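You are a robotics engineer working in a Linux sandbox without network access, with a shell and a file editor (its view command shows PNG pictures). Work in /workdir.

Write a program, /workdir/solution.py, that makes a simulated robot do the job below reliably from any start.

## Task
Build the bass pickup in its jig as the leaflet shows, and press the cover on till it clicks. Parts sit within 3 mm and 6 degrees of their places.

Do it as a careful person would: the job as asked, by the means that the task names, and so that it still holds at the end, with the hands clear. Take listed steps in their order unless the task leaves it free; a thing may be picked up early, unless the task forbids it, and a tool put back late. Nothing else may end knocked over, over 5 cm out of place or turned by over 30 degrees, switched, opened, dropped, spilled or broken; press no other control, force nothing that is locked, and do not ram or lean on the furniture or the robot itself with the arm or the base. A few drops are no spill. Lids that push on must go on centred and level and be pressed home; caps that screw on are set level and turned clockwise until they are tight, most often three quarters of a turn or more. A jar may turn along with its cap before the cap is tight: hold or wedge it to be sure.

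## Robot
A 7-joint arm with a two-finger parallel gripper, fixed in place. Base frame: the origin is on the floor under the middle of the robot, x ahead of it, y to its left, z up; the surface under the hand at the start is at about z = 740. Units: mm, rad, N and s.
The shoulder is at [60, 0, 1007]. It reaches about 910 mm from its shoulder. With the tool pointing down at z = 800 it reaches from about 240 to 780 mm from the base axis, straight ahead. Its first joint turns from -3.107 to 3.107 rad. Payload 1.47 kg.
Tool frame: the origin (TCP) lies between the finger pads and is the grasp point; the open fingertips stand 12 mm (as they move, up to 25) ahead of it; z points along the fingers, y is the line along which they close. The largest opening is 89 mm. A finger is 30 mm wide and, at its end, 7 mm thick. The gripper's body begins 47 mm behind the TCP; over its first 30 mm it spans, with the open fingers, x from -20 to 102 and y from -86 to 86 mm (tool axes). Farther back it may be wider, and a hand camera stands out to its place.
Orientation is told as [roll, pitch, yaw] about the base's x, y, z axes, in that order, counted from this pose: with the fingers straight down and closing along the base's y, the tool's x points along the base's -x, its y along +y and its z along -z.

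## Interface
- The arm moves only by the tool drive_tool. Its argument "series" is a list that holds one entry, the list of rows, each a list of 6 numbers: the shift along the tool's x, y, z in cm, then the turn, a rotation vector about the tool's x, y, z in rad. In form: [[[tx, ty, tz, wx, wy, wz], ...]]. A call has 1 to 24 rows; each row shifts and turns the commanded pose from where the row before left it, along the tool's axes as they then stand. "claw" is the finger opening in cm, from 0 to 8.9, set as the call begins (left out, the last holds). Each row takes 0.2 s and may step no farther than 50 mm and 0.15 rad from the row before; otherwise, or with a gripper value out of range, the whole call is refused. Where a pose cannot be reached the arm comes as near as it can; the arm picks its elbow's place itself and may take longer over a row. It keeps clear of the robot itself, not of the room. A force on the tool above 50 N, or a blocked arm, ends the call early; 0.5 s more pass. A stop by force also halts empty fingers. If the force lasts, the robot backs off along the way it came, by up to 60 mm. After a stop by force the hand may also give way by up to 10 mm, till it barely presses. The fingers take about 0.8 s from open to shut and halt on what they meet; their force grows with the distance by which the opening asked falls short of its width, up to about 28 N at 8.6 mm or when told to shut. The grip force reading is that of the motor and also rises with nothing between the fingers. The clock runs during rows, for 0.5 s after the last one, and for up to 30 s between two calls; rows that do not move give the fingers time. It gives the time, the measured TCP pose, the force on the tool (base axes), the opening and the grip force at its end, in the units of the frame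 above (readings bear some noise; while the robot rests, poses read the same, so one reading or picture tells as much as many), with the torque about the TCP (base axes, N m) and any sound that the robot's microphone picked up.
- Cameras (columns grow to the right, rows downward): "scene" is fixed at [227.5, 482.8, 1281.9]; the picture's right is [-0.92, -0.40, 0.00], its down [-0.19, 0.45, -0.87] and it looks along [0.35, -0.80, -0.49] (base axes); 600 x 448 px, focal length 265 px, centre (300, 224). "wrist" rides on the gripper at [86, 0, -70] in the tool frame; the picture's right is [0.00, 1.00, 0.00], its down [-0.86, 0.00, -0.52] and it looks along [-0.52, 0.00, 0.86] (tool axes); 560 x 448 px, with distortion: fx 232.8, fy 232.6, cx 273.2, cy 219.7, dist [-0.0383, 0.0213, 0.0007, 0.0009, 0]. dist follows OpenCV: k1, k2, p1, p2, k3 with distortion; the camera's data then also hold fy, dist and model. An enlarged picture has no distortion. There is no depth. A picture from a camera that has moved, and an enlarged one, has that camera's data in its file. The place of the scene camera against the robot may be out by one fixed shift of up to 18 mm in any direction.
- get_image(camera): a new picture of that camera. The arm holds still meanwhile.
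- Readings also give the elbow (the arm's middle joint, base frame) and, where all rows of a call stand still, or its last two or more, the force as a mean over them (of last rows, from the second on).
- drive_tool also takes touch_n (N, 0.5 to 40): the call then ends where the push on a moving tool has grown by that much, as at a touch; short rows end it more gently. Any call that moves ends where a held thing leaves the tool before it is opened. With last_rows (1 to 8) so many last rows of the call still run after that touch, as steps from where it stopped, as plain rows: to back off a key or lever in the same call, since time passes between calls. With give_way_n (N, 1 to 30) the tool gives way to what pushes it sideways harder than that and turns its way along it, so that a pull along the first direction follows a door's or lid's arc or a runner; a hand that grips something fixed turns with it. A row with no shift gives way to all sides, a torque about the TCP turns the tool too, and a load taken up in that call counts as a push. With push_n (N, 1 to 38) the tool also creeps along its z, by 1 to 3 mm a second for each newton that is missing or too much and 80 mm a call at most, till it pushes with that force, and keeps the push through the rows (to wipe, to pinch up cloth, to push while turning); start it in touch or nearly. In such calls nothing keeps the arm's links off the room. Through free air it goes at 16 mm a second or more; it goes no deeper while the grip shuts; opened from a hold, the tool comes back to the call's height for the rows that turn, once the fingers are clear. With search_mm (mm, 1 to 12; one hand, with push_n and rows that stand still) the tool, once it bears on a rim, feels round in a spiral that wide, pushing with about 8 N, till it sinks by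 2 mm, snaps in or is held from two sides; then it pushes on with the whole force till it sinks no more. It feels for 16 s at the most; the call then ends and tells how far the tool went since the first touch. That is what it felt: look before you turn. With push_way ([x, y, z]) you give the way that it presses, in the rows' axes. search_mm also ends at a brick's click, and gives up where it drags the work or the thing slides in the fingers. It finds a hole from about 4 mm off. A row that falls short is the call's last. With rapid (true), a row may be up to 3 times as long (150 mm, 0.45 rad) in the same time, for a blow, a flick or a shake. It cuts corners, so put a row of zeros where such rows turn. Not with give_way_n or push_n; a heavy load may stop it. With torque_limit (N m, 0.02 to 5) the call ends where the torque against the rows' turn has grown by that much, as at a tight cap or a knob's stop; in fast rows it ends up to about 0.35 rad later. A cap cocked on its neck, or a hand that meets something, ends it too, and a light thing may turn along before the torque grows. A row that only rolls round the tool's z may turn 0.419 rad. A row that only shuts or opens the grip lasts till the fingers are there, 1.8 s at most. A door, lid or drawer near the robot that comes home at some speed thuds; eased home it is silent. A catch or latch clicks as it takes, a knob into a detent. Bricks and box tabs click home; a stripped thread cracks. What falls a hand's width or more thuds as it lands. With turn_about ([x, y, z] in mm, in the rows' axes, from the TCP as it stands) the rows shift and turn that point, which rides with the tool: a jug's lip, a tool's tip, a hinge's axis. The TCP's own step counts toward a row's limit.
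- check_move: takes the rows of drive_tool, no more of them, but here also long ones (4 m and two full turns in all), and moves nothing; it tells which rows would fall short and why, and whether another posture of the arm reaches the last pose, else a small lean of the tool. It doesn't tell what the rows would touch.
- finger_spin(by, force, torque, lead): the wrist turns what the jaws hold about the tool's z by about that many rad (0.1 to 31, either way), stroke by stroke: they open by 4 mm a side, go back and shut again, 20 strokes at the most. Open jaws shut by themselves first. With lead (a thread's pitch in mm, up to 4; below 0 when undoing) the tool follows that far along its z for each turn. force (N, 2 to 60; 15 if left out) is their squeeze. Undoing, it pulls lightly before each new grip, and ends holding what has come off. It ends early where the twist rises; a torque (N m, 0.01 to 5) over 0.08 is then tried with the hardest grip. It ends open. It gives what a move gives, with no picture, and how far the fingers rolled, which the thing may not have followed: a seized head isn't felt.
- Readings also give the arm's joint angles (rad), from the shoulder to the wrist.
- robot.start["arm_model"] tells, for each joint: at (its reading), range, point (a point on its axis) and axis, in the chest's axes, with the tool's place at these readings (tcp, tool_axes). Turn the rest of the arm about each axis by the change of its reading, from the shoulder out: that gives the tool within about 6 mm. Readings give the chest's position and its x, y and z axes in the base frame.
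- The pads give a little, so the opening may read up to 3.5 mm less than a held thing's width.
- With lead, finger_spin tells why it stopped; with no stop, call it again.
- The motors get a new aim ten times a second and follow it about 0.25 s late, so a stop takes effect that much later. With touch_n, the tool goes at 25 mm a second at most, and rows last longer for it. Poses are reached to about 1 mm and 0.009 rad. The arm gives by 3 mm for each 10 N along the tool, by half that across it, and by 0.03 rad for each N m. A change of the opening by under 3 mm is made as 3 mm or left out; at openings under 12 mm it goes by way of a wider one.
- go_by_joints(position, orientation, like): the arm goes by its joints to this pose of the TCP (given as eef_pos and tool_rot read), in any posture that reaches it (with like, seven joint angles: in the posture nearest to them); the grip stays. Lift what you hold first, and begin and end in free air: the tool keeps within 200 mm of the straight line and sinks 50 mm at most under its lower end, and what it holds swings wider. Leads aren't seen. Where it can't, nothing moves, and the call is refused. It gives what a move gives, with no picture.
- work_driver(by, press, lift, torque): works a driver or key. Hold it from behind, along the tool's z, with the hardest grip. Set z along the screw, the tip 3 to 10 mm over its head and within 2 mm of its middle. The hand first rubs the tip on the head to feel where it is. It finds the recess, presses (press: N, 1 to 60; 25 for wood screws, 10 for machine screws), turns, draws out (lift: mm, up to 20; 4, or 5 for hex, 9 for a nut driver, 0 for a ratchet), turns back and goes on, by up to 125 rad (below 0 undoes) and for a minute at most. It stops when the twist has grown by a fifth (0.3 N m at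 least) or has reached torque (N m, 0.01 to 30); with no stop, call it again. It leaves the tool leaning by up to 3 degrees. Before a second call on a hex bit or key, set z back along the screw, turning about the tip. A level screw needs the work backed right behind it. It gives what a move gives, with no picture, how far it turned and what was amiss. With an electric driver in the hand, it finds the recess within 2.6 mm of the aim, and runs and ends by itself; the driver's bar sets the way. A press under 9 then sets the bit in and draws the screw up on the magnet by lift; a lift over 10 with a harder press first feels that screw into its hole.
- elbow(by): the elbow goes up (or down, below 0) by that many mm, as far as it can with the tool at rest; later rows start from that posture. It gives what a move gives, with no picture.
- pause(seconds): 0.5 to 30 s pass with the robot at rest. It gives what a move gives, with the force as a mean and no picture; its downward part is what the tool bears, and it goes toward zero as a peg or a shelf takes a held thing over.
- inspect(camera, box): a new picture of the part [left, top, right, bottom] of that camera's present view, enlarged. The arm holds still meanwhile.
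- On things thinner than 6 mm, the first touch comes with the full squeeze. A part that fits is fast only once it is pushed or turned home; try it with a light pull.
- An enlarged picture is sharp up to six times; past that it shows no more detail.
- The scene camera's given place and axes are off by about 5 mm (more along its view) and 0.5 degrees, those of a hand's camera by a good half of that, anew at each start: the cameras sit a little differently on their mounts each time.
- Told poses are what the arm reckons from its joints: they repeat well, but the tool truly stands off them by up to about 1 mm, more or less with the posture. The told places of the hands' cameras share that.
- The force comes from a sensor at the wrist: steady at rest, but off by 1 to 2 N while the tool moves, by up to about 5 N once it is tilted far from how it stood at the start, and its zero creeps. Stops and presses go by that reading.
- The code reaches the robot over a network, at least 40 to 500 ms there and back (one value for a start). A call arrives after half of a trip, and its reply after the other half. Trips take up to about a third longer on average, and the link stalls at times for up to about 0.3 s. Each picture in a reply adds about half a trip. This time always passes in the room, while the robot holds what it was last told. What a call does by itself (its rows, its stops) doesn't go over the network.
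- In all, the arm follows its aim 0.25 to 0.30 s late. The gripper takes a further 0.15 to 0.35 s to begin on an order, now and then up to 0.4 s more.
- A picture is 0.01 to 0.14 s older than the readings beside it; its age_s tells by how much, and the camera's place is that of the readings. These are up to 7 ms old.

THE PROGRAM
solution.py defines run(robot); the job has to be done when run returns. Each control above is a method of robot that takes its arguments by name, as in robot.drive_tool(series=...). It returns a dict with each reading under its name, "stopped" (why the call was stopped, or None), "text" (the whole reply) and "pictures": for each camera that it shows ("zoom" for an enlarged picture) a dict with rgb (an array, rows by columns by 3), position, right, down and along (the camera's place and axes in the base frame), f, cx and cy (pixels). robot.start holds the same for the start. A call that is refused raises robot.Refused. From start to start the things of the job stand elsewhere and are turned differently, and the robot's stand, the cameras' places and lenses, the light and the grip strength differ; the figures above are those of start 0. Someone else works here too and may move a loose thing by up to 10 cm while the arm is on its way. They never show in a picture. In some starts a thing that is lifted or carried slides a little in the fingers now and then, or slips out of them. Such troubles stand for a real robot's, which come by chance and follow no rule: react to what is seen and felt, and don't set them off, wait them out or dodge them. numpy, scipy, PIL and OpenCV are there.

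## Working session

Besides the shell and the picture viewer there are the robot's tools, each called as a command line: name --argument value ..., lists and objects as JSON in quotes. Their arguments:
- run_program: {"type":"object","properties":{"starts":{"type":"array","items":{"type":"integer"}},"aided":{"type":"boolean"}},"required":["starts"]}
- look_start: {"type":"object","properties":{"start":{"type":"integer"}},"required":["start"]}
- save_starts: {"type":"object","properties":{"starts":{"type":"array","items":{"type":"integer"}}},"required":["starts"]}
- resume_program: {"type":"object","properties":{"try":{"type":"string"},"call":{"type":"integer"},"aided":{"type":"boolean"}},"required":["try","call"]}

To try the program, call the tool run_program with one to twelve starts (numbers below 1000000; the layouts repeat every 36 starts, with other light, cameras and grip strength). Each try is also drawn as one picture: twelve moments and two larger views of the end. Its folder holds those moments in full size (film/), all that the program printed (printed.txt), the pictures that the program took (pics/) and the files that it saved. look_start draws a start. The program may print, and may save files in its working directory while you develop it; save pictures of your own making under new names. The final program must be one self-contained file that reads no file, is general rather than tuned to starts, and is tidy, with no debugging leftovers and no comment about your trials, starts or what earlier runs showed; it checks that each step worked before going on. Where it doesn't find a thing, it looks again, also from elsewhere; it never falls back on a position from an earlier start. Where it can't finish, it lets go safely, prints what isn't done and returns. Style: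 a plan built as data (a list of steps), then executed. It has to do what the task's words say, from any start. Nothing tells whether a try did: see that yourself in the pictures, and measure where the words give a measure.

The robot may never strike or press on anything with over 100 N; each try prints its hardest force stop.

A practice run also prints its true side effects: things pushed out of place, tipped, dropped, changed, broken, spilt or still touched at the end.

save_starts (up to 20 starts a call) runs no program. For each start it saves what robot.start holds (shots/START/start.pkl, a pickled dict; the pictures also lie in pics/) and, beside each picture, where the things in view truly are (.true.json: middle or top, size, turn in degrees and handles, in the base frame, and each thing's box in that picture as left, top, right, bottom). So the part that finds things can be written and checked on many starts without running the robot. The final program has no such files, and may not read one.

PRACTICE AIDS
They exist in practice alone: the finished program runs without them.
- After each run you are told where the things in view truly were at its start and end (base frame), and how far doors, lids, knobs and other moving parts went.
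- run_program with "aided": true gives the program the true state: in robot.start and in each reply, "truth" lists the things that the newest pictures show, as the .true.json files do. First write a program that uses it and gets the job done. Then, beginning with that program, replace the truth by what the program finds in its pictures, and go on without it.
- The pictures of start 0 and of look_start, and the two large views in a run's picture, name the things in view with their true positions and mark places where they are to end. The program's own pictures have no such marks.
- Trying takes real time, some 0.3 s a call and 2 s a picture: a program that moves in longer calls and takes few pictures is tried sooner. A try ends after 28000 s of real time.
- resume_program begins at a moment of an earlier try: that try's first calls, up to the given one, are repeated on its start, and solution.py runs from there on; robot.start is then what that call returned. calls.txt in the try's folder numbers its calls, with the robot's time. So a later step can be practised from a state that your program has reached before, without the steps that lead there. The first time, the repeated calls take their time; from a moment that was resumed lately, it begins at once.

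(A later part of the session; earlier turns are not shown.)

run_program --starts '[55,57,62,65,48,61,67,69,71,46,60,36]'

```text
start 55: the program ran to its end; ended at 2113 s after 463 calls; force stops 0; side effects: none; picture: runs/016_start55/film.png
truly, at the start (base frame, mm): pickup base plate middle [434.0, -153.0, 751.0], turned 31.0 degrees; ceramic bar magnet middle [612.0, -138.0, 744.0], turned 169.0 degrees; wound bass coil middle [587.0, -280.0, 746.0], turned 3.0 degrees; wound bass coil middle [695.0, -163.0, 746.0], turned 100.0 degrees; steel pole piece middle [564.0, -132.0, 745.0], turned 79.0 degrees; steel pole piece middle [636.0, 56.0, 751.0], turned 113.0 degrees; steel pole piece middle [455.0, 127.0, 751.0], turned 126.0 degrees; steel pole piece middle [674.0, -45.0, 751.0], turned -166.0 degrees; steel pole piece middle [677.0, 9.0, 751.0], turned 1.0 degrees; steel pole piece middle [425.0, 150.0, 751.0], turned 44.0 degrees; steel pole piece middle [717.0, 101.0, 751.0], turned 71.0 degrees; steel pole piece middle [481.0, 47.0, 751.0], turned 47.0 degrees; bass pickup cover middle [364.0, 2.0, 751.0], turned 94.0 degrees; pole piece stand middle [557.0, 135.0, 748.0], turned -90.0 degrees; plate rest middle [532.0, -210.0, 745.0], turned -90.0 degrees; pickup leaflet middle [912.0, -20.0, 873.0], turned -93.0 degrees
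truly, at the end (base frame, mm): pickup base plate middle [597.0, -50.0, 767.0], turned 90.0 degrees; ceramic bar magnet middle [598.0, -50.0, 763.0], turned 89.0 degrees; wound bass coil middle [587.0, -280.0, 746.0], turned 3.0 degrees; wound bass coil middle [695.0, -163.0, 746.0], turned 100.0 degrees; steel pole piece middle [564.0, -132.0, 745.0], turned 79.0 degrees; steel pole piece middle [636.0, 56.0, 751.0], turned 113.0 degrees; steel pole piece middle [455.0, 127.0, 751.0], turned 126.0 degrees; steel pole piece middle [674.0, -45.0, 751.0], turned -166.0 degrees; steel pole piece middle [677.0, 9.0, 751.0], turned 1.0 degrees; steel pole piece middle [425.0, 150.0, 751.0], turned 44.0 degrees; steel pole piece middle [717.0, 101.0, 751.0], turned 71.0 degrees; steel pole piece middle [481.0, 47.0, 751.0], turned 47.0 degrees; bass pickup cover middle [364.0, 2.0, 751.0], turned 94.0 degrees; pole piece stand middle [557.0, 135.0, 748.0], turned -90.0 degrees; pickup leaflet middle [912.0, -20.0, 873.0], turned -93.0 degrees; plate rest middle [532.0, -210.0, 745.0], turned -90.0 degrees
magnet into the plate's recess: the magnet is not in its seat
magnet into the plate's recess: there is no room to take the magnet
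magnet into the plate's recess: there is no room to take the magnet
magnet into the plate's recess: no magnet is to be seen
magnet into the plate's recess: there is no room to take the magnet
magnet into the plate's recess: no magnet is to be seen
Not done: magnet into the plate's recess; far coil onto its pins; near coil onto its pins; pole 1 into the far coil; pole 2 into the far coil; pole 3 into the far coil; pole 4 into the far coil; pole 1 into the near coil; pole 2 into the near coil; pole 3 into the near coil; pole 4 into the near coil; cover over the coils; press the cover till it clicks

start 57: the program ran to its end; ended at 1235 s after 391 calls; force stops 0; side effects: none; picture: runs/016_start57/film.png
truly, at the start (base frame, mm): pickup base plate middle [383.0, -42.0, 751.0], turned -27.0 degrees; ceramic bar magnet middle [386.0, 111.0, 744.0], turned -76.0 degrees; wound bass coil middle [589.0, -207.0, 746.0], turned 19.0 degrees; wound bass coil middle [686.0, -135.0, 746.0], turned -95.0 degrees; steel pole piece middle [355.0, 123.0, 745.0], turned 104.0 degrees; steel pole piece middle [585.0, 154.0, 751.0], turned 139.0 degrees; steel pole piece middle [623.0, -96.0, 751.0], turned 96.0 degrees; steel pole piece middle [446.0, 305.0, 751.0], turned -102.0 degrees; steel pole piece middle [709.0, -27.0, 751.0], turned 160.0 degrees; steel pole piece middle [613.0, 160.0, 751.0], turned 75.0 degrees; steel pole piece middle [631.0, -69.0, 751.0], turned 160.0 degrees; bass pickup cover middle [620.0, 248.0, 751.0], turned 116.0 degrees; pole piece stand middle [507.0, 185.0, 748.0], turned -90.0 degrees
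truly, at the end (base frame, mm): pickup base plate middle [547.0, 0.0, 767.0], turned -90.0 degrees; wound bass coil middle [536.0, 0.0, 772.0], turned 91.0 degrees; wound bass coil middle [560.0, 0.0, 772.0], turned -90.0 degrees; steel pole piece middle [355.0, 123.0, 745.0], turned 104.0 degrees; steel pole piece middle [559.0, -10.0, 771.0], turned 122.0 degrees; steel pole piece middle [559.0, -29.0, 771.0], turned -134.0 degrees; steel pole piece middle [536.0, -28.0, 771.0], turned 163.0 degrees; steel pole piece middle [536.0, -9.0, 771.0], turned 42.0 degrees; bass pickup cover middle [620.0, 248.0, 751.0], turned 116.0 degrees; plate rest middle [482.0, -160.0, 745.0], turned -90.0 degrees; pickup leaflet middle [884.0, 4.0, 873.0], turned -90.0 degrees
pole 4 into the near coil: no pole is to be seen
pole 4 into the near coil: the arm does not get there
pole 4 into the near coil: the arm does not get there
pole 4 into the near coil: the arm does not get there
pole 4 into the near coil: the arm does not get there
pole 4 into the near coil: the arm does not get there
Not done: pole 4 into the near coil; cover over the coils; press the cover till it clicks

start 62: the program ran to its end; ended at 898 s after 364 calls; force stops 0; side effects: none; picture: runs/016_start62/film.png
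truly, at the start (base frame, mm): pickup base plate middle [408.0, -92.0, 751.0], turned 153.0 degrees; ceramic bar magnet middle [597.0, 106.0, 744.0], turned -59.0 degrees; wound bass coil middle [679.0, -98.0, 746.0], turned -175.0 degrees; wound bass coil middle [649.0, -228.0, 746.0], turned 6.0 degrees; steel pole piece middle [629.0, 57.0, 751.0], turned -18.0 degrees; steel pole piece middle [403.0, 19.0, 751.0], turned -13.0 degrees; steel pole piece middle [727.0, -40.0, 751.0], turned 51.0 degrees; steel pole piece middle [660.0, 74.0, 751.0], turned 150.0 degrees; steel pole piece middle [429.0, 262.0, 751.0], turned 101.0 degrees; steel pole piece middle [641.0, -67.0, 745.0], turned 178.0 degrees; bass pickup cover middle [615.0, 222.0, 751.0], turned 118.0 degrees; pole piece stand middle [507.0, 135.0, 748.0], turned -90.0 degrees; tuner washer middle [596.0, 480.0, 761.0], turned -90.0 degrees; brass tuner nut middle [638.0, 480.0, 763.0], turned -90.0 degrees; tuner washer middle [596.0, 520.0, 761.0], turned -90.0 degrees; brass tuner nut middle [638.0, 520.0, 763.0], turned -90.0 degrees
truly, at the end (base frame, mm): pickup base plate middle [547.0, -50.0, 767.0], turned 90.0 degrees; wound bass coil middle [560.0, -50.0, 772.0], turned 90.0 degrees; wound bass coil middle [536.0, -50.0, 772.0], turned 90.0 degrees; steel pole piece middle [559.0, -21.0, 771.0], turned -47.0 degrees; steel pole piece middle [560.0, -59.0, 771.0], turned -24.0 degrees; steel pole piece middle [536.0, -40.0, 771.0], turned -162.0 degrees; steel pole piece middle [559.0, -78.0, 771.0], turned -22.0 degrees; steel pole piece middle [535.0, -78.0, 771.0], turned 106.0 degrees; steel pole piece middle [560.0, -40.0, 771.0], turned 147.0 degrees; steel pole piece middle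 [536.0, -59.0, 771.0], turned 80.0 degrees; bass pickup cover middle [615.0, 222.0, 751.0], turned 118.0 degrees; plate rest middle [482.0, -210.0, 745.0], turned -90.0 degrees; pickup leaflet middle [867.0, -20.0, 873.0], turned -92.0 degrees
pole 4 into the near coil: the arm does not get there
pole 4 into the near coil: the arm does not get there
pole 4 into the near coil: the arm does not get there
pole 4 into the near coil: the arm does not get there
pole 4 into the near coil: the arm does not get there
pole 4 into the near coil: the arm does not get there
Not done: pole 4 into the near coil; cover over the coils; press the cover till it clicks

start 65: the program ran to its end; ended at 705 s after 304 calls; force stops 0; side effects: none; picture: runs/016_start65/film.png
truly, at the start (base frame, mm): pickup base plate middle [453.0, -79.0, 751.0], turned 120.0 degrees; ceramic bar magnet middle [707.0, 175.0, 744.0], turned 141.0 degrees; wound bass coil middle [782.0, -236.0, 746.0], turned -55.0 degrees; wound bass coil middle [568.0, -319.0, 746.0], turned 65.0 degrees; steel pole piece middle [541.0, -24.0, 751.0], turned 91.0 degrees; steel pole piece middle [745.0, 241.0, 751.0], turned -146.0 degrees; steel pole piece middle [781.0, 134.0, 751.0], turned 90.0 degrees; steel pole piece middle [687.0, 73.0, 751.0], turned 104.0 degrees; steel pole piece middle [689.0, 188.0, 759.0], turned 18.0 degrees; steel pole piece middle [751.0, 118.0, 751.0], turned -101.0 degrees; steel pole piece middle [717.0, 115.0, 751.0], turned 15.0 degrees; steel pole piece middle [668.0, 254.0, 751.0], turned 54.0 degrees; bass pickup cover middle [777.0, 37.0, 751.0], turned -12.0 degrees; pole piece stand middle [607.0, 135.0, 748.0], turned -90.0 degrees
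truly, at the end (base frame, mm): pickup base plate middle [648.0, -50.0, 767.0], turned 90.0 degrees; wound bass coil middle [636.0, -50.0, 773.0], turned -90.0 degrees; wound bass coil middle [660.0, -50.0, 773.0], turned 90.0 degrees; steel pole piece middle [660.0, -60.0, 771.0], turned 84.0 degrees; steel pole piece middle [636.0, -79.0, 772.0], turned 142.0 degrees; steel pole piece middle [636.0, -41.0, 771.0], turned 118.0 degrees; steel pole piece middle [660.0, -41.0, 771.0], turned 112.0 degrees; steel pole piece middle [660.0, -79.0, 771.0], turned -1.0 degrees; steel pole piece middle [636.0, -60.0, 771.0], turned -105.0 degrees; steel pole piece middle [660.0, -22.0, 771.0], turned 15.0 degrees; steel pole piece middle [636.0, -22.0, 772.0], turned 40.0 degrees; bass pickup cover middle [648.0, -50.0, 772.0], turned -90.0 degrees; plate rest middle [582.0, -210.0, 745.0], turned -90.0 degrees; pole piece stand middle [607.0, 135.0, 748.0], turned -90.0 degrees; pickup leaflet middle [976.0, -78.0, 873.0], turned -92.0 degrees
far coil onto its pins: the coil is not in its seat
The pickup is built.

start 48: the program ran to its end; ended at 974 s after 409 calls; force stops 0; side effects: none; picture: runs/016_start48/film.png
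truly, at the start (base frame, mm): pickup base plate middle [408.0, -142.0, 751.0], turned -108.0 degrees; ceramic bar magnet middle [716.0, -181.0, 744.0], turned 15.0 degrees; wound bass coil middle [668.0, 46.0, 746.0], turned -127.0 degrees; wound bass coil middle [620.0, -102.0, 746.0], turned 71.0 degrees; steel pole piece middle [445.0, 99.0, 752.0], turned -96.0 degrees; steel pole piece middle [555.0, 109.0, 751.0], turned 58.0 degrees; steel pole piece middle [565.0, 213.0, 751.0], turned 121.0 degrees; steel pole piece middle [471.0, 25.0, 751.0], turned 41.0 degrees; steel pole piece middle [490.0, 130.0, 751.0], turned 158.0 degrees; steel pole piece middle [567.0, -140.0, 751.0], turned 129.0 degrees; steel pole piece middle [617.0, 145.0, 751.0], turned 85.0 degrees; steel pole piece middle [717.0, 230.0, 751.0], turned 132.0 degrees; bass pickup cover middle [693.0, 158.0, 751.0], turned -7.0 degrees; pole piece stand middle [383.0, 71.0, 748.0], turned -109.0 degrees
truly, at the end (base frame, mm): pickup base plate middle [547.0, 0.0, 767.0], turned -90.0 degrees; wound bass coil middle [560.0, 0.0, 772.0], turned -90.0 degrees; wound bass coil middle [536.0, 0.0, 772.0], turned 90.0 degrees; steel pole piece middle [559.0, 10.0, 771.0], turned 43.0 degrees; steel pole piece middle [536.0, -9.0, 771.0], turned 108.0 degrees; steel pole piece middle [559.0, -28.0, 771.0], turned 48.0 degrees; steel pole piece middle [559.0, -10.0, 771.0], turned 132.0 degrees; steel pole piece middle [620.0, -180.0, 745.0], turned 163.0 degrees; steel pole piece middle [536.0, -29.0, 771.0], turned 104.0 degrees; bass pickup cover middle [693.0, 158.0, 751.0], turned -7.0 degrees; plate rest middle [482.0, -160.0, 745.0], turned -90.0 degrees; pickup leaflet middle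 [879.0, -29.0, 873.0], turned -91.0 degrees
pole 4 into the far coil: the pole is not in the fingers
pole 3 into the near coil: the arm does not get there
pole 3 into the near coil: the fingers do not get down beside the pole
pole 3 into the near coil: the arm does not get there
pole 3 into the near coil: the arm does not get there
pole 3 into the near coil: the arm does not get there
pole 3 into the near coil: the arm does not get there
Not done: pole 3 into the near coil; pole 4 into the near coil; cover over the coils; press the cover till it clicks

start 61: the program ran to its end; ended at 190 s after 115 calls; force stops 0; side effects: none; picture: runs/016_start61/film.png
truly, at the start (base frame, mm): pickup base plate middle [637.0, -75.0, 751.0], turned -86.0 degrees; ceramic bar magnet middle [593.0, -194.0, 744.0], turned 60.0 degrees; wound bass coil middle [720.0, -32.0, 746.0], turned 115.0 degrees; wound bass coil middle [613.0, -296.0, 746.0], turned 70.0 degrees; steel pole piece middle [427.0, 41.0, 752.0], turned 56.0 degrees; steel pole piece middle [557.0, 263.0, 751.0], turned -122.0 degrees; steel pole piece middle [618.0, 46.0, 751.0], turned 146.0 degrees; steel pole piece middle [603.0, 87.0, 751.0], turned -71.0 degrees; steel pole piece middle [581.0, 219.0, 751.0], turned -158.0 degrees; steel pole piece middle [444.0, -69.0, 751.0], turned 112.0 degrees; steel pole piece middle [358.0, -96.0, 751.0], turned 86.0 degrees; steel pole piece middle [414.0, -221.0, 751.0], turned -157.0 degrees; bass pickup cover middle [698.0, 111.0, 751.0], turned -59.0 degrees; plate rest middle [482.0, -210.0, 745.0], turned -90.0 degrees; pole piece stand middle [435.0, 119.0, 748.0], turned -56.0 degrees
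truly, at the end (base frame, mm): pickup base plate middle [637.0, -75.0, 751.0], turned -86.0 degrees; ceramic bar magnet middle [593.0, -194.0, 744.0], turned 60.0 degrees; wound bass coil middle [720.0, -32.0, 746.0], turned 115.0 degrees; wound bass coil middle [613.0, -296.0, 746.0], turned 70.0 degrees; steel pole piece middle [444.0, -69.0, 751.0], turned 112.0 degrees; steel pole piece middle [358.0, -96.0, 751.0], turned 86.0 degrees; steel pole piece middle [414.0, -221.0, 751.0], turned -157.0 degrees; bass pickup cover middle [698.0, 111.0, 751.0], turned -59.0 degrees; plate rest middle [482.0, -210.0, 745.0], turned -90.0 degrees; pickup leaflet middle [874.0, -28.0, 873.0], turned -91.0 degrees
plate into the jig: the arm does not get there
plate into the jig: the arm does not get there
plate into the jig: the arm does not get there
plate into the jig: the arm does not get there
plate into the jig: the arm does not get there
plate into the jig: the arm does not get there
Not done: plate into the jig; magnet into the plate's recess; far coil onto its pins; near coil onto its pins; pole 1 into the far coil; pole 2 into the far coil; pole 3 into the far coil; pole 4 into the far coil; pole 1 into the near coil; pole 2 into the near coil; pole 3 into the near coil; pole 4 into the near coil; cover over the coils; press the cover till it clicks

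start 67: the program ran to its end; ended at 1677 s after 653 calls; force stops 1, the hardest at 50 N; side effects: none; picture: runs/016_start67/film.png
truly, at the start (base frame, mm): pickup base plate middle [388.0, -46.0, 751.0], turned 129.0 degrees; ceramic bar magnet middle [545.0, -236.0, 744.0], turned 174.0 degrees; wound bass coil middle [842.0, -19.0, 746.0], turned 100.0 degrees; wound bass coil middle [648.0, -184.0, 746.0], turned -4.0 degrees; steel pole piece middle [532.0, 85.0, 751.0], turned 131.0 degrees; steel pole piece middle [683.0, 353.0, 751.0], turned 30.0 degrees; steel pole piece middle [763.0, 118.0, 751.0], turned 23.0 degrees; steel pole piece middle [713.0, -52.0, 751.0], turned -159.0 degrees; steel pole piece middle [563.0, 53.0, 751.0], turned -20.0 degrees; steel pole piece middle [497.0, 180.0, 751.0], turned 56.0 degrees; steel pole piece middle [526.0, 143.0, 751.0], turned -100.0 degrees; steel pole piece middle [520.0, 298.0, 751.0], turned -34.0 degrees; bass pickup cover middle [756.0, 245.0, 751.0], turned 117.0 degrees; plate rest middle [582.0, -110.0, 745.0], turned -90.0 degrees; pole piece stand middle [607.0, 235.0, 748.0], turned -90.0 degrees
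truly, at the end (base frame, mm): pickup base plate middle [647.0, 50.0, 767.0], turned 90.0 degrees; ceramic bar magnet middle [647.0, 50.0, 762.0], turned 90.0 degrees; wound bass coil middle [636.0, 50.0, 772.0], turned 90.0 degrees; wound bass coil middle [660.0, 50.0, 772.0], turned -90.0 degrees; steel pole piece middle [480.0, 59.0, 745.0], turned 8.0 degrees; steel pole piece middle [636.0, 22.0, 771.0], turned -169.0 degrees; bass pickup cover middle [756.0, 245.0, 751.0], turned 117.0 degrees; plate rest middle [582.0, -110.0, 745.0], turned -90.0 degrees
plate into the jig: the plate is not where it was
magnet into the plate's recess: the magnet is not in the fingers
far coil onto its pins: the fingers do not get down beside the coil
near coil onto its pins: the coil is not in the fingers
pole 1 into the near coil: the pole is not in the fingers
pole 4 into the near coil: the arm does not get there
pole 4 into the near coil: the arm was stopped: stopped in row 3: the force on the tool passed its limit at 50 N (the readings are from after the stop); the commanded pose is now the measured one
pole 4 into the near coil: the arm does not get there
pole 4 into the near coil: no pole is to be seen
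pole 4 into the near coil: the arm does not get there
pole 4 into the near coil: the arm does not get there
Not done: pole 4 into the near coil; cover over the coils; press the cover till it clicks

start 69: the program ran to its end; ended at 464 s after 215 calls; force stops 0; side effects: none; picture: runs/016_start69/film.png
truly, at the start (base frame, mm): pickup base plate middle [727.0, -291.0, 751.0], turned 94.0 degrees; ceramic bar magnet middle [777.0, -119.0, 744.0], turned 156.0 degrees; wound bass coil middle [751.0, 18.0, 746.0], turned -71.0 degrees; wound bass coil middle [576.0, -348.0, 746.0], turned 150.0 degrees; steel pole piece middle [572.0, -124.0, 751.0], turned 86.0 degrees; steel pole piece middle [540.0, -62.0, 751.0], turned -43.0 degrees; steel pole piece middle [450.0, -142.0, 751.0], turned -77.0 degrees; steel pole piece middle [452.0, -83.0, 751.0], turned -79.0 degrees; steel pole piece middle [500.0, 0.0, 751.0], turned -180.0 degrees; steel pole piece middle [486.0, -136.0, 751.0], turned 163.0 degrees; steel pole piece middle [700.0, 39.0, 751.0], turned -38.0 degrees; bass pickup cover middle [415.0, -5.0, 751.0], turned 44.0 degrees; plate rest middle [582.0, -260.0, 745.0], turned -90.0 degrees
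truly, at the end (base frame, mm): pickup base plate middle [647.0, -100.0, 767.0], turned 90.0 degrees; ceramic bar magnet middle [646.0, -100.0, 762.0], turned 90.0 degrees; wound bass coil middle [751.0, 18.0, 746.0], turned -71.0 degrees; wound bass coil middle [576.0, -348.0, 746.0], turned 150.0 degrees; steel pole piece middle [572.0, -124.0, 751.0], turned 86.0 degrees; steel pole piece middle [540.0, -62.0, 751.0], turned -43.0 degrees; steel pole piece middle [450.0, -142.0, 751.0], turned -77.0 degrees; steel pole piece middle [452.0, -83.0, 751.0], turned -79.0 degrees; steel pole piece middle [486.0, -136.0, 751.0], turned 163.0 degrees; bass pickup cover middle [415.0, -5.0, 751.0], turned 44.0 degrees; plate rest middle [582.0, -260.0, 745.0], turned -90.0 degrees; pickup leaflet middle [979.0, -117.0, 873.0], turned -91.0 degrees
magnet into the plate's recess: the magnet is not in the fingers
far coil onto its pins: the arm does not get there
far coil onto its pins: the arm does not get there
far coil onto its pins: the arm does not get there
far coil onto its pins: the arm does not get there
far coil onto its pins: the arm does not get there
far coil onto its pins: the arm does not get there
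Not done: far coil onto its pins; near coil onto its pins; pole 1 into the far coil; pole 2 into the far coil; pole 3 into the far coil; pole 4 into the far coil; pole 1 into the near coil; pole 2 into the near coil; pole 3 into the near coil; pole 4 into the near coil; cover over the coils; press the cover till it clicks

start 71: the program ran to its end; ended at 542 s after 202 calls; force stops 0; side effects: none; picture: runs/016_start71/film.png
truly, at the start (base frame, mm): pickup base plate middle [630.0, -159.0, 759.0], turned -102.0 degrees; ceramic bar magnet middle [706.0, 222.0, 744.0], turned -164.0 degrees; wound bass coil middle [823.0, -166.0, 746.0], turned 13.0 degrees; wound bass coil middle [436.0, -26.0, 746.0], turned 168.0 degrees; steel pole piece middle [375.0, 112.0, 751.0], turned -114.0 degrees; steel pole piece middle [682.0, 176.0, 751.0], turned 177.0 degrees; steel pole piece middle [539.0, 300.0, 751.0], turned -20.0 degrees; steel pole piece middle [522.0, -161.0, 751.0], turned 25.0 degrees; steel pole piece middle [712.0, 271.0, 751.0], turned -1.0 degrees; bass pickup cover middle [738.0, -67.0, 751.0], turned -149.0 degrees; pole piece stand middle [607.0, 235.0, 748.0], turned -90.0 degrees
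truly, at the end (base frame, mm): pickup base plate middle [643.0, -161.0, 756.0], turned -112.0 degrees; ceramic bar magnet middle [706.0, 222.0, 744.0], turned -164.0 degrees; wound bass coil middle [823.0, -166.0, 746.0], turned 13.0 degrees; wound bass coil middle [436.0, -26.0, 746.0], turned 168.0 degrees; steel pole piece middle [375.0, 112.0, 751.0], turned -114.0 degrees; steel pole piece middle [522.0, -161.0, 751.0], turned 25.0 degrees; steel pole piece middle [586.0, -46.0, 751.0], turned 56.0 degrees; bass pickup cover middle [738.0, -67.0, 751.0], turned -149.0 degrees; plate rest middle [604.0, -156.0, 745.0], turned -112.0 degrees
plate into the jig: the plate is not in the fingers
plate into the jig: the plate is not in the fingers
plate into the jig: the arm does not get there
plate into the jig: the arm does not get there
plate into the jig: the arm does not get there
plate into the jig: the arm does not get there
Not done: plate into the jig; magnet into the plate's recess; far coil onto its pins; near coil onto its pins; pole 1 into the far coil; pole 2 into the far coil; pole 3 into the far coil; pole 4 into the far coil; pole 1 into the near coil; pole 2 into the near coil; pole 3 into the near coil; pole 4 into the near coil; cover over the coils; press the cover till it clicks

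start 46: the program ran to its end; ended at 932 s after 333 calls; force stops 0; side effects: none; picture: runs/016_start46/film.png
truly, at the start (base frame, mm): pickup base plate middle [698.0, -240.0, 755.0], turned 172.0 degrees; ceramic bar magnet middle [631.0, -270.0, 744.0], turned -140.0 degrees; wound bass coil middle [484.0, 59.0, 746.0], turned -11.0 degrees; wound bass coil middle [689.0, -133.0, 746.0], turned -30.0 degrees; steel pole piece middle [703.0, 176.0, 751.0], turned 8.0 degrees; steel pole piece middle [573.0, 45.0, 751.0], turned -1.0 degrees; steel pole piece middle [474.0, -50.0, 751.0], turned 34.0 degrees; steel pole piece middle [489.0, 102.0, 751.0], turned 19.0 degrees; steel pole piece middle [771.0, 188.0, 751.0], turned -34.0 degrees; steel pole piece middle [724.0, 227.0, 751.0], turned -36.0 degrees; steel pole piece middle [825.0, -89.0, 751.0], turned 51.0 degrees; bass pickup cover middle [775.0, 13.0, 751.0], turned 164.0 degrees; pole piece stand middle [607.0, 185.0, 748.0], turned -90.0 degrees; tuner washer middle [696.0, 530.0, 761.0], turned -90.0 degrees; tuner washer middle [696.0, 570.0, 761.0], turned -90.0 degrees
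truly, at the end (base frame, mm): pickup base plate middle [647.0, 0.0, 767.0], turned 90.0 degrees; wound bass coil middle [635.0, 0.0, 772.0], turned -90.0 degrees; wound bass coil middle [660.0, -1.0, 772.0], turned -90.0 degrees; steel pole piece middle [660.0, 27.0, 771.0], turned -20.0 degrees; steel pole piece middle [635.0, -10.0, 771.0], turned -18.0 degrees; steel pole piece middle [659.0, 9.0, 771.0], turned -58.0 degrees; steel pole piece middle [660.0, -29.0, 771.0], turned 46.0 degrees; steel pole piece middle [659.0, -10.0, 771.0], turned 7.0 degrees; steel pole piece middle [635.0, -28.0, 771.0], turned -111.0 degrees; steel pole piece middle [636.0, 9.0, 771.0], turned -42.0 degrees; steel pole piece middle [635.0, 28.0, 771.0], turned 121.0 degrees; bass pickup cover middle [647.0, 0.0, 771.0], turned 90.0 degrees; plate rest middle [582.0, -160.0, 745.0], turned -90.0 degrees; pole piece stand middle [607.0, 185.0, 748.0], turned -90.0 degrees; pickup leaflet middle [951.0, -89.0, 873.0], turned -90.0 degrees
pole 1 into the near coil: the pole is not in its seat
The pickup is built.

start 60: the program ran to its end; ended at 576 s after 290 calls; force stops 0; side effects: none; picture: runs/016_start60/film.png
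truly, at the start (base frame, mm): pickup base plate middle [493.0, -227.0, 756.0], turned 179.0 degrees; ceramic bar magnet middle [708.0, -272.0, 744.0], turned 15.0 degrees; wound bass coil middle [518.0, -119.0, 746.0], turned 89.0 degrees; wound bass coil middle [786.0, -71.0, 746.0], turned 13.0 degrees; steel pole piece middle [748.0, -181.0, 751.0], turned -106.0 degrees; steel pole piece middle [607.0, -273.0, 751.0], turned -59.0 degrees; steel pole piece middle [671.0, 126.0, 751.0], turned -66.0 degrees; steel pole piece middle [720.0, -200.0, 751.0], turned 96.0 degrees; steel pole piece middle [567.0, -113.0, 751.0], turned 177.0 degrees; steel pole piece middle [485.0, -171.0, 751.0], turned -99.0 degrees; steel pole piece middle [554.0, -75.0, 751.0], turned -37.0 degrees; steel pole piece middle [475.0, -121.0, 751.0], turned 108.0 degrees; bass pickup cover middle [748.0, 21.0, 751.0], turned -28.0 degrees; pole piece stand middle [607.0, 35.0, 748.0], turned -90.0 degrees
truly, at the end (base frame, mm): pickup base plate middle [648.0, -149.0, 767.0], turned -90.0 degrees; wound bass coil middle [660.0, -150.0, 772.0], turned 90.0 degrees; wound bass coil middle [636.0, -149.0, 772.0], turned -90.0 degrees; steel pole piece middle [636.0, -178.0, 771.0], turned -107.0 degrees; steel pole piece middle [636.0, -140.0, 771.0], turned -34.0 degrees; steel pole piece middle [659.0, -121.0, 771.0], turned -76.0 degrees; steel pole piece middle [636.0, -159.0, 771.0], turned 110.0 degrees; steel pole piece middle [659.0, -140.0, 771.0], turned -160.0 degrees; steel pole piece middle [660.0, -178.0, 771.0], turned -74.0 degrees; steel pole piece middle [660.0, -159.0, 771.0], turned -31.0 degrees; steel pole piece middle [635.0, -121.0, 771.0], turned 139.0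 degrees; bass pickup cover middle [648.0, -149.0, 771.0], turned -90.0 degrees; plate rest middle [527.0, -289.0, 745.0], turned -79.0 degrees; pole piece stand middle [607.0, 35.0, 748.0], turned -90.0 degrees; pickup leaflet middle [974.0, -140.0, 873.0], turned -89.0 degrees
plate into the jig: the plate is not where it was
The pickup is built.

start 36: the program ran to its end; ended at 693 s after 269 calls; force stops 0; side effects: none; picture: runs/016_start36/film.png
truly, at the start (base frame, mm): pickup base plate middle [388.0, -198.0, 751.0], turned -122.0 degrees; ceramic bar magnet middle [421.0, -231.0, 744.0], turned -140.0 degrees; wound bass coil middle [425.0, -56.0, 746.0], turned -128.0 degrees; wound bass coil middle [598.0, -316.0, 746.0], turned 61.0 degrees; steel pole piece middle [697.0, 112.0, 751.0], turned 9.0 degrees; steel pole piece middle [405.0, 85.0, 751.0], turned 141.0 degrees; steel pole piece middle [600.0, -127.0, 751.0], turned -56.0 degrees; steel pole piece middle [657.0, 216.0, 751.0], turned 141.0 degrees; steel pole piece middle [390.0, 194.0, 751.0], turned -43.0 degrees; steel pole piece middle [578.0, 81.0, 751.0], turned -173.0 degrees; steel pole piece middle [712.0, -160.0, 751.0], turned 8.0 degrees; steel pole piece middle [474.0, -172.0, 751.0], turned 83.0 degrees; bass pickup cover middle [658.0, 7.0, 751.0], turned 132.0 degrees; plate rest middle [482.0, -260.0, 745.0], turned -90.0 degrees; pole piece stand middle [507.0, 85.0, 748.0], turned -90.0 degrees
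truly, at the end (base frame, mm): pickup base plate middle [548.0, -100.0, 767.0], turned -90.0 degrees; wound bass coil middle [559.0, -99.0, 772.0], turned -90.0 degrees; wound bass coil middle [536.0, -100.0, 772.0], turned 90.0 degrees; steel pole piece middle [559.0, -90.0, 771.0], turned -4.0 degrees; steel pole piece middle [559.0, -109.0, 771.0], turned 137.0 degrees; steel pole piece middle [536.0, -71.0, 771.0], turned -135.0 degrees; steel pole piece middle [536.0, -90.0, 771.0], turned 123.0 degrees; steel pole piece middle [560.0, -70.0, 771.0], turned -78.0 degrees; steel pole piece middle [536.0, -109.0, 771.0], turned -177.0 degrees; steel pole piece middle [559.0, -128.0, 771.0], turned 18.0 degrees; steel pole piece middle [536.0, -128.0, 771.0], turned 108.0 degrees; bass pickup cover middle [548.0, -100.0, 771.0], turned 90.0 degrees; plate rest middle [482.0, -260.0, 745.0], turned -90.0 degrees; pole piece stand middle [507.0, 85.0, 748.0], turned -90.0 degrees; pickup leaflet middle [864.0, -155.0, 873.0], turned -88.0 degrees
The pickup is built.
```

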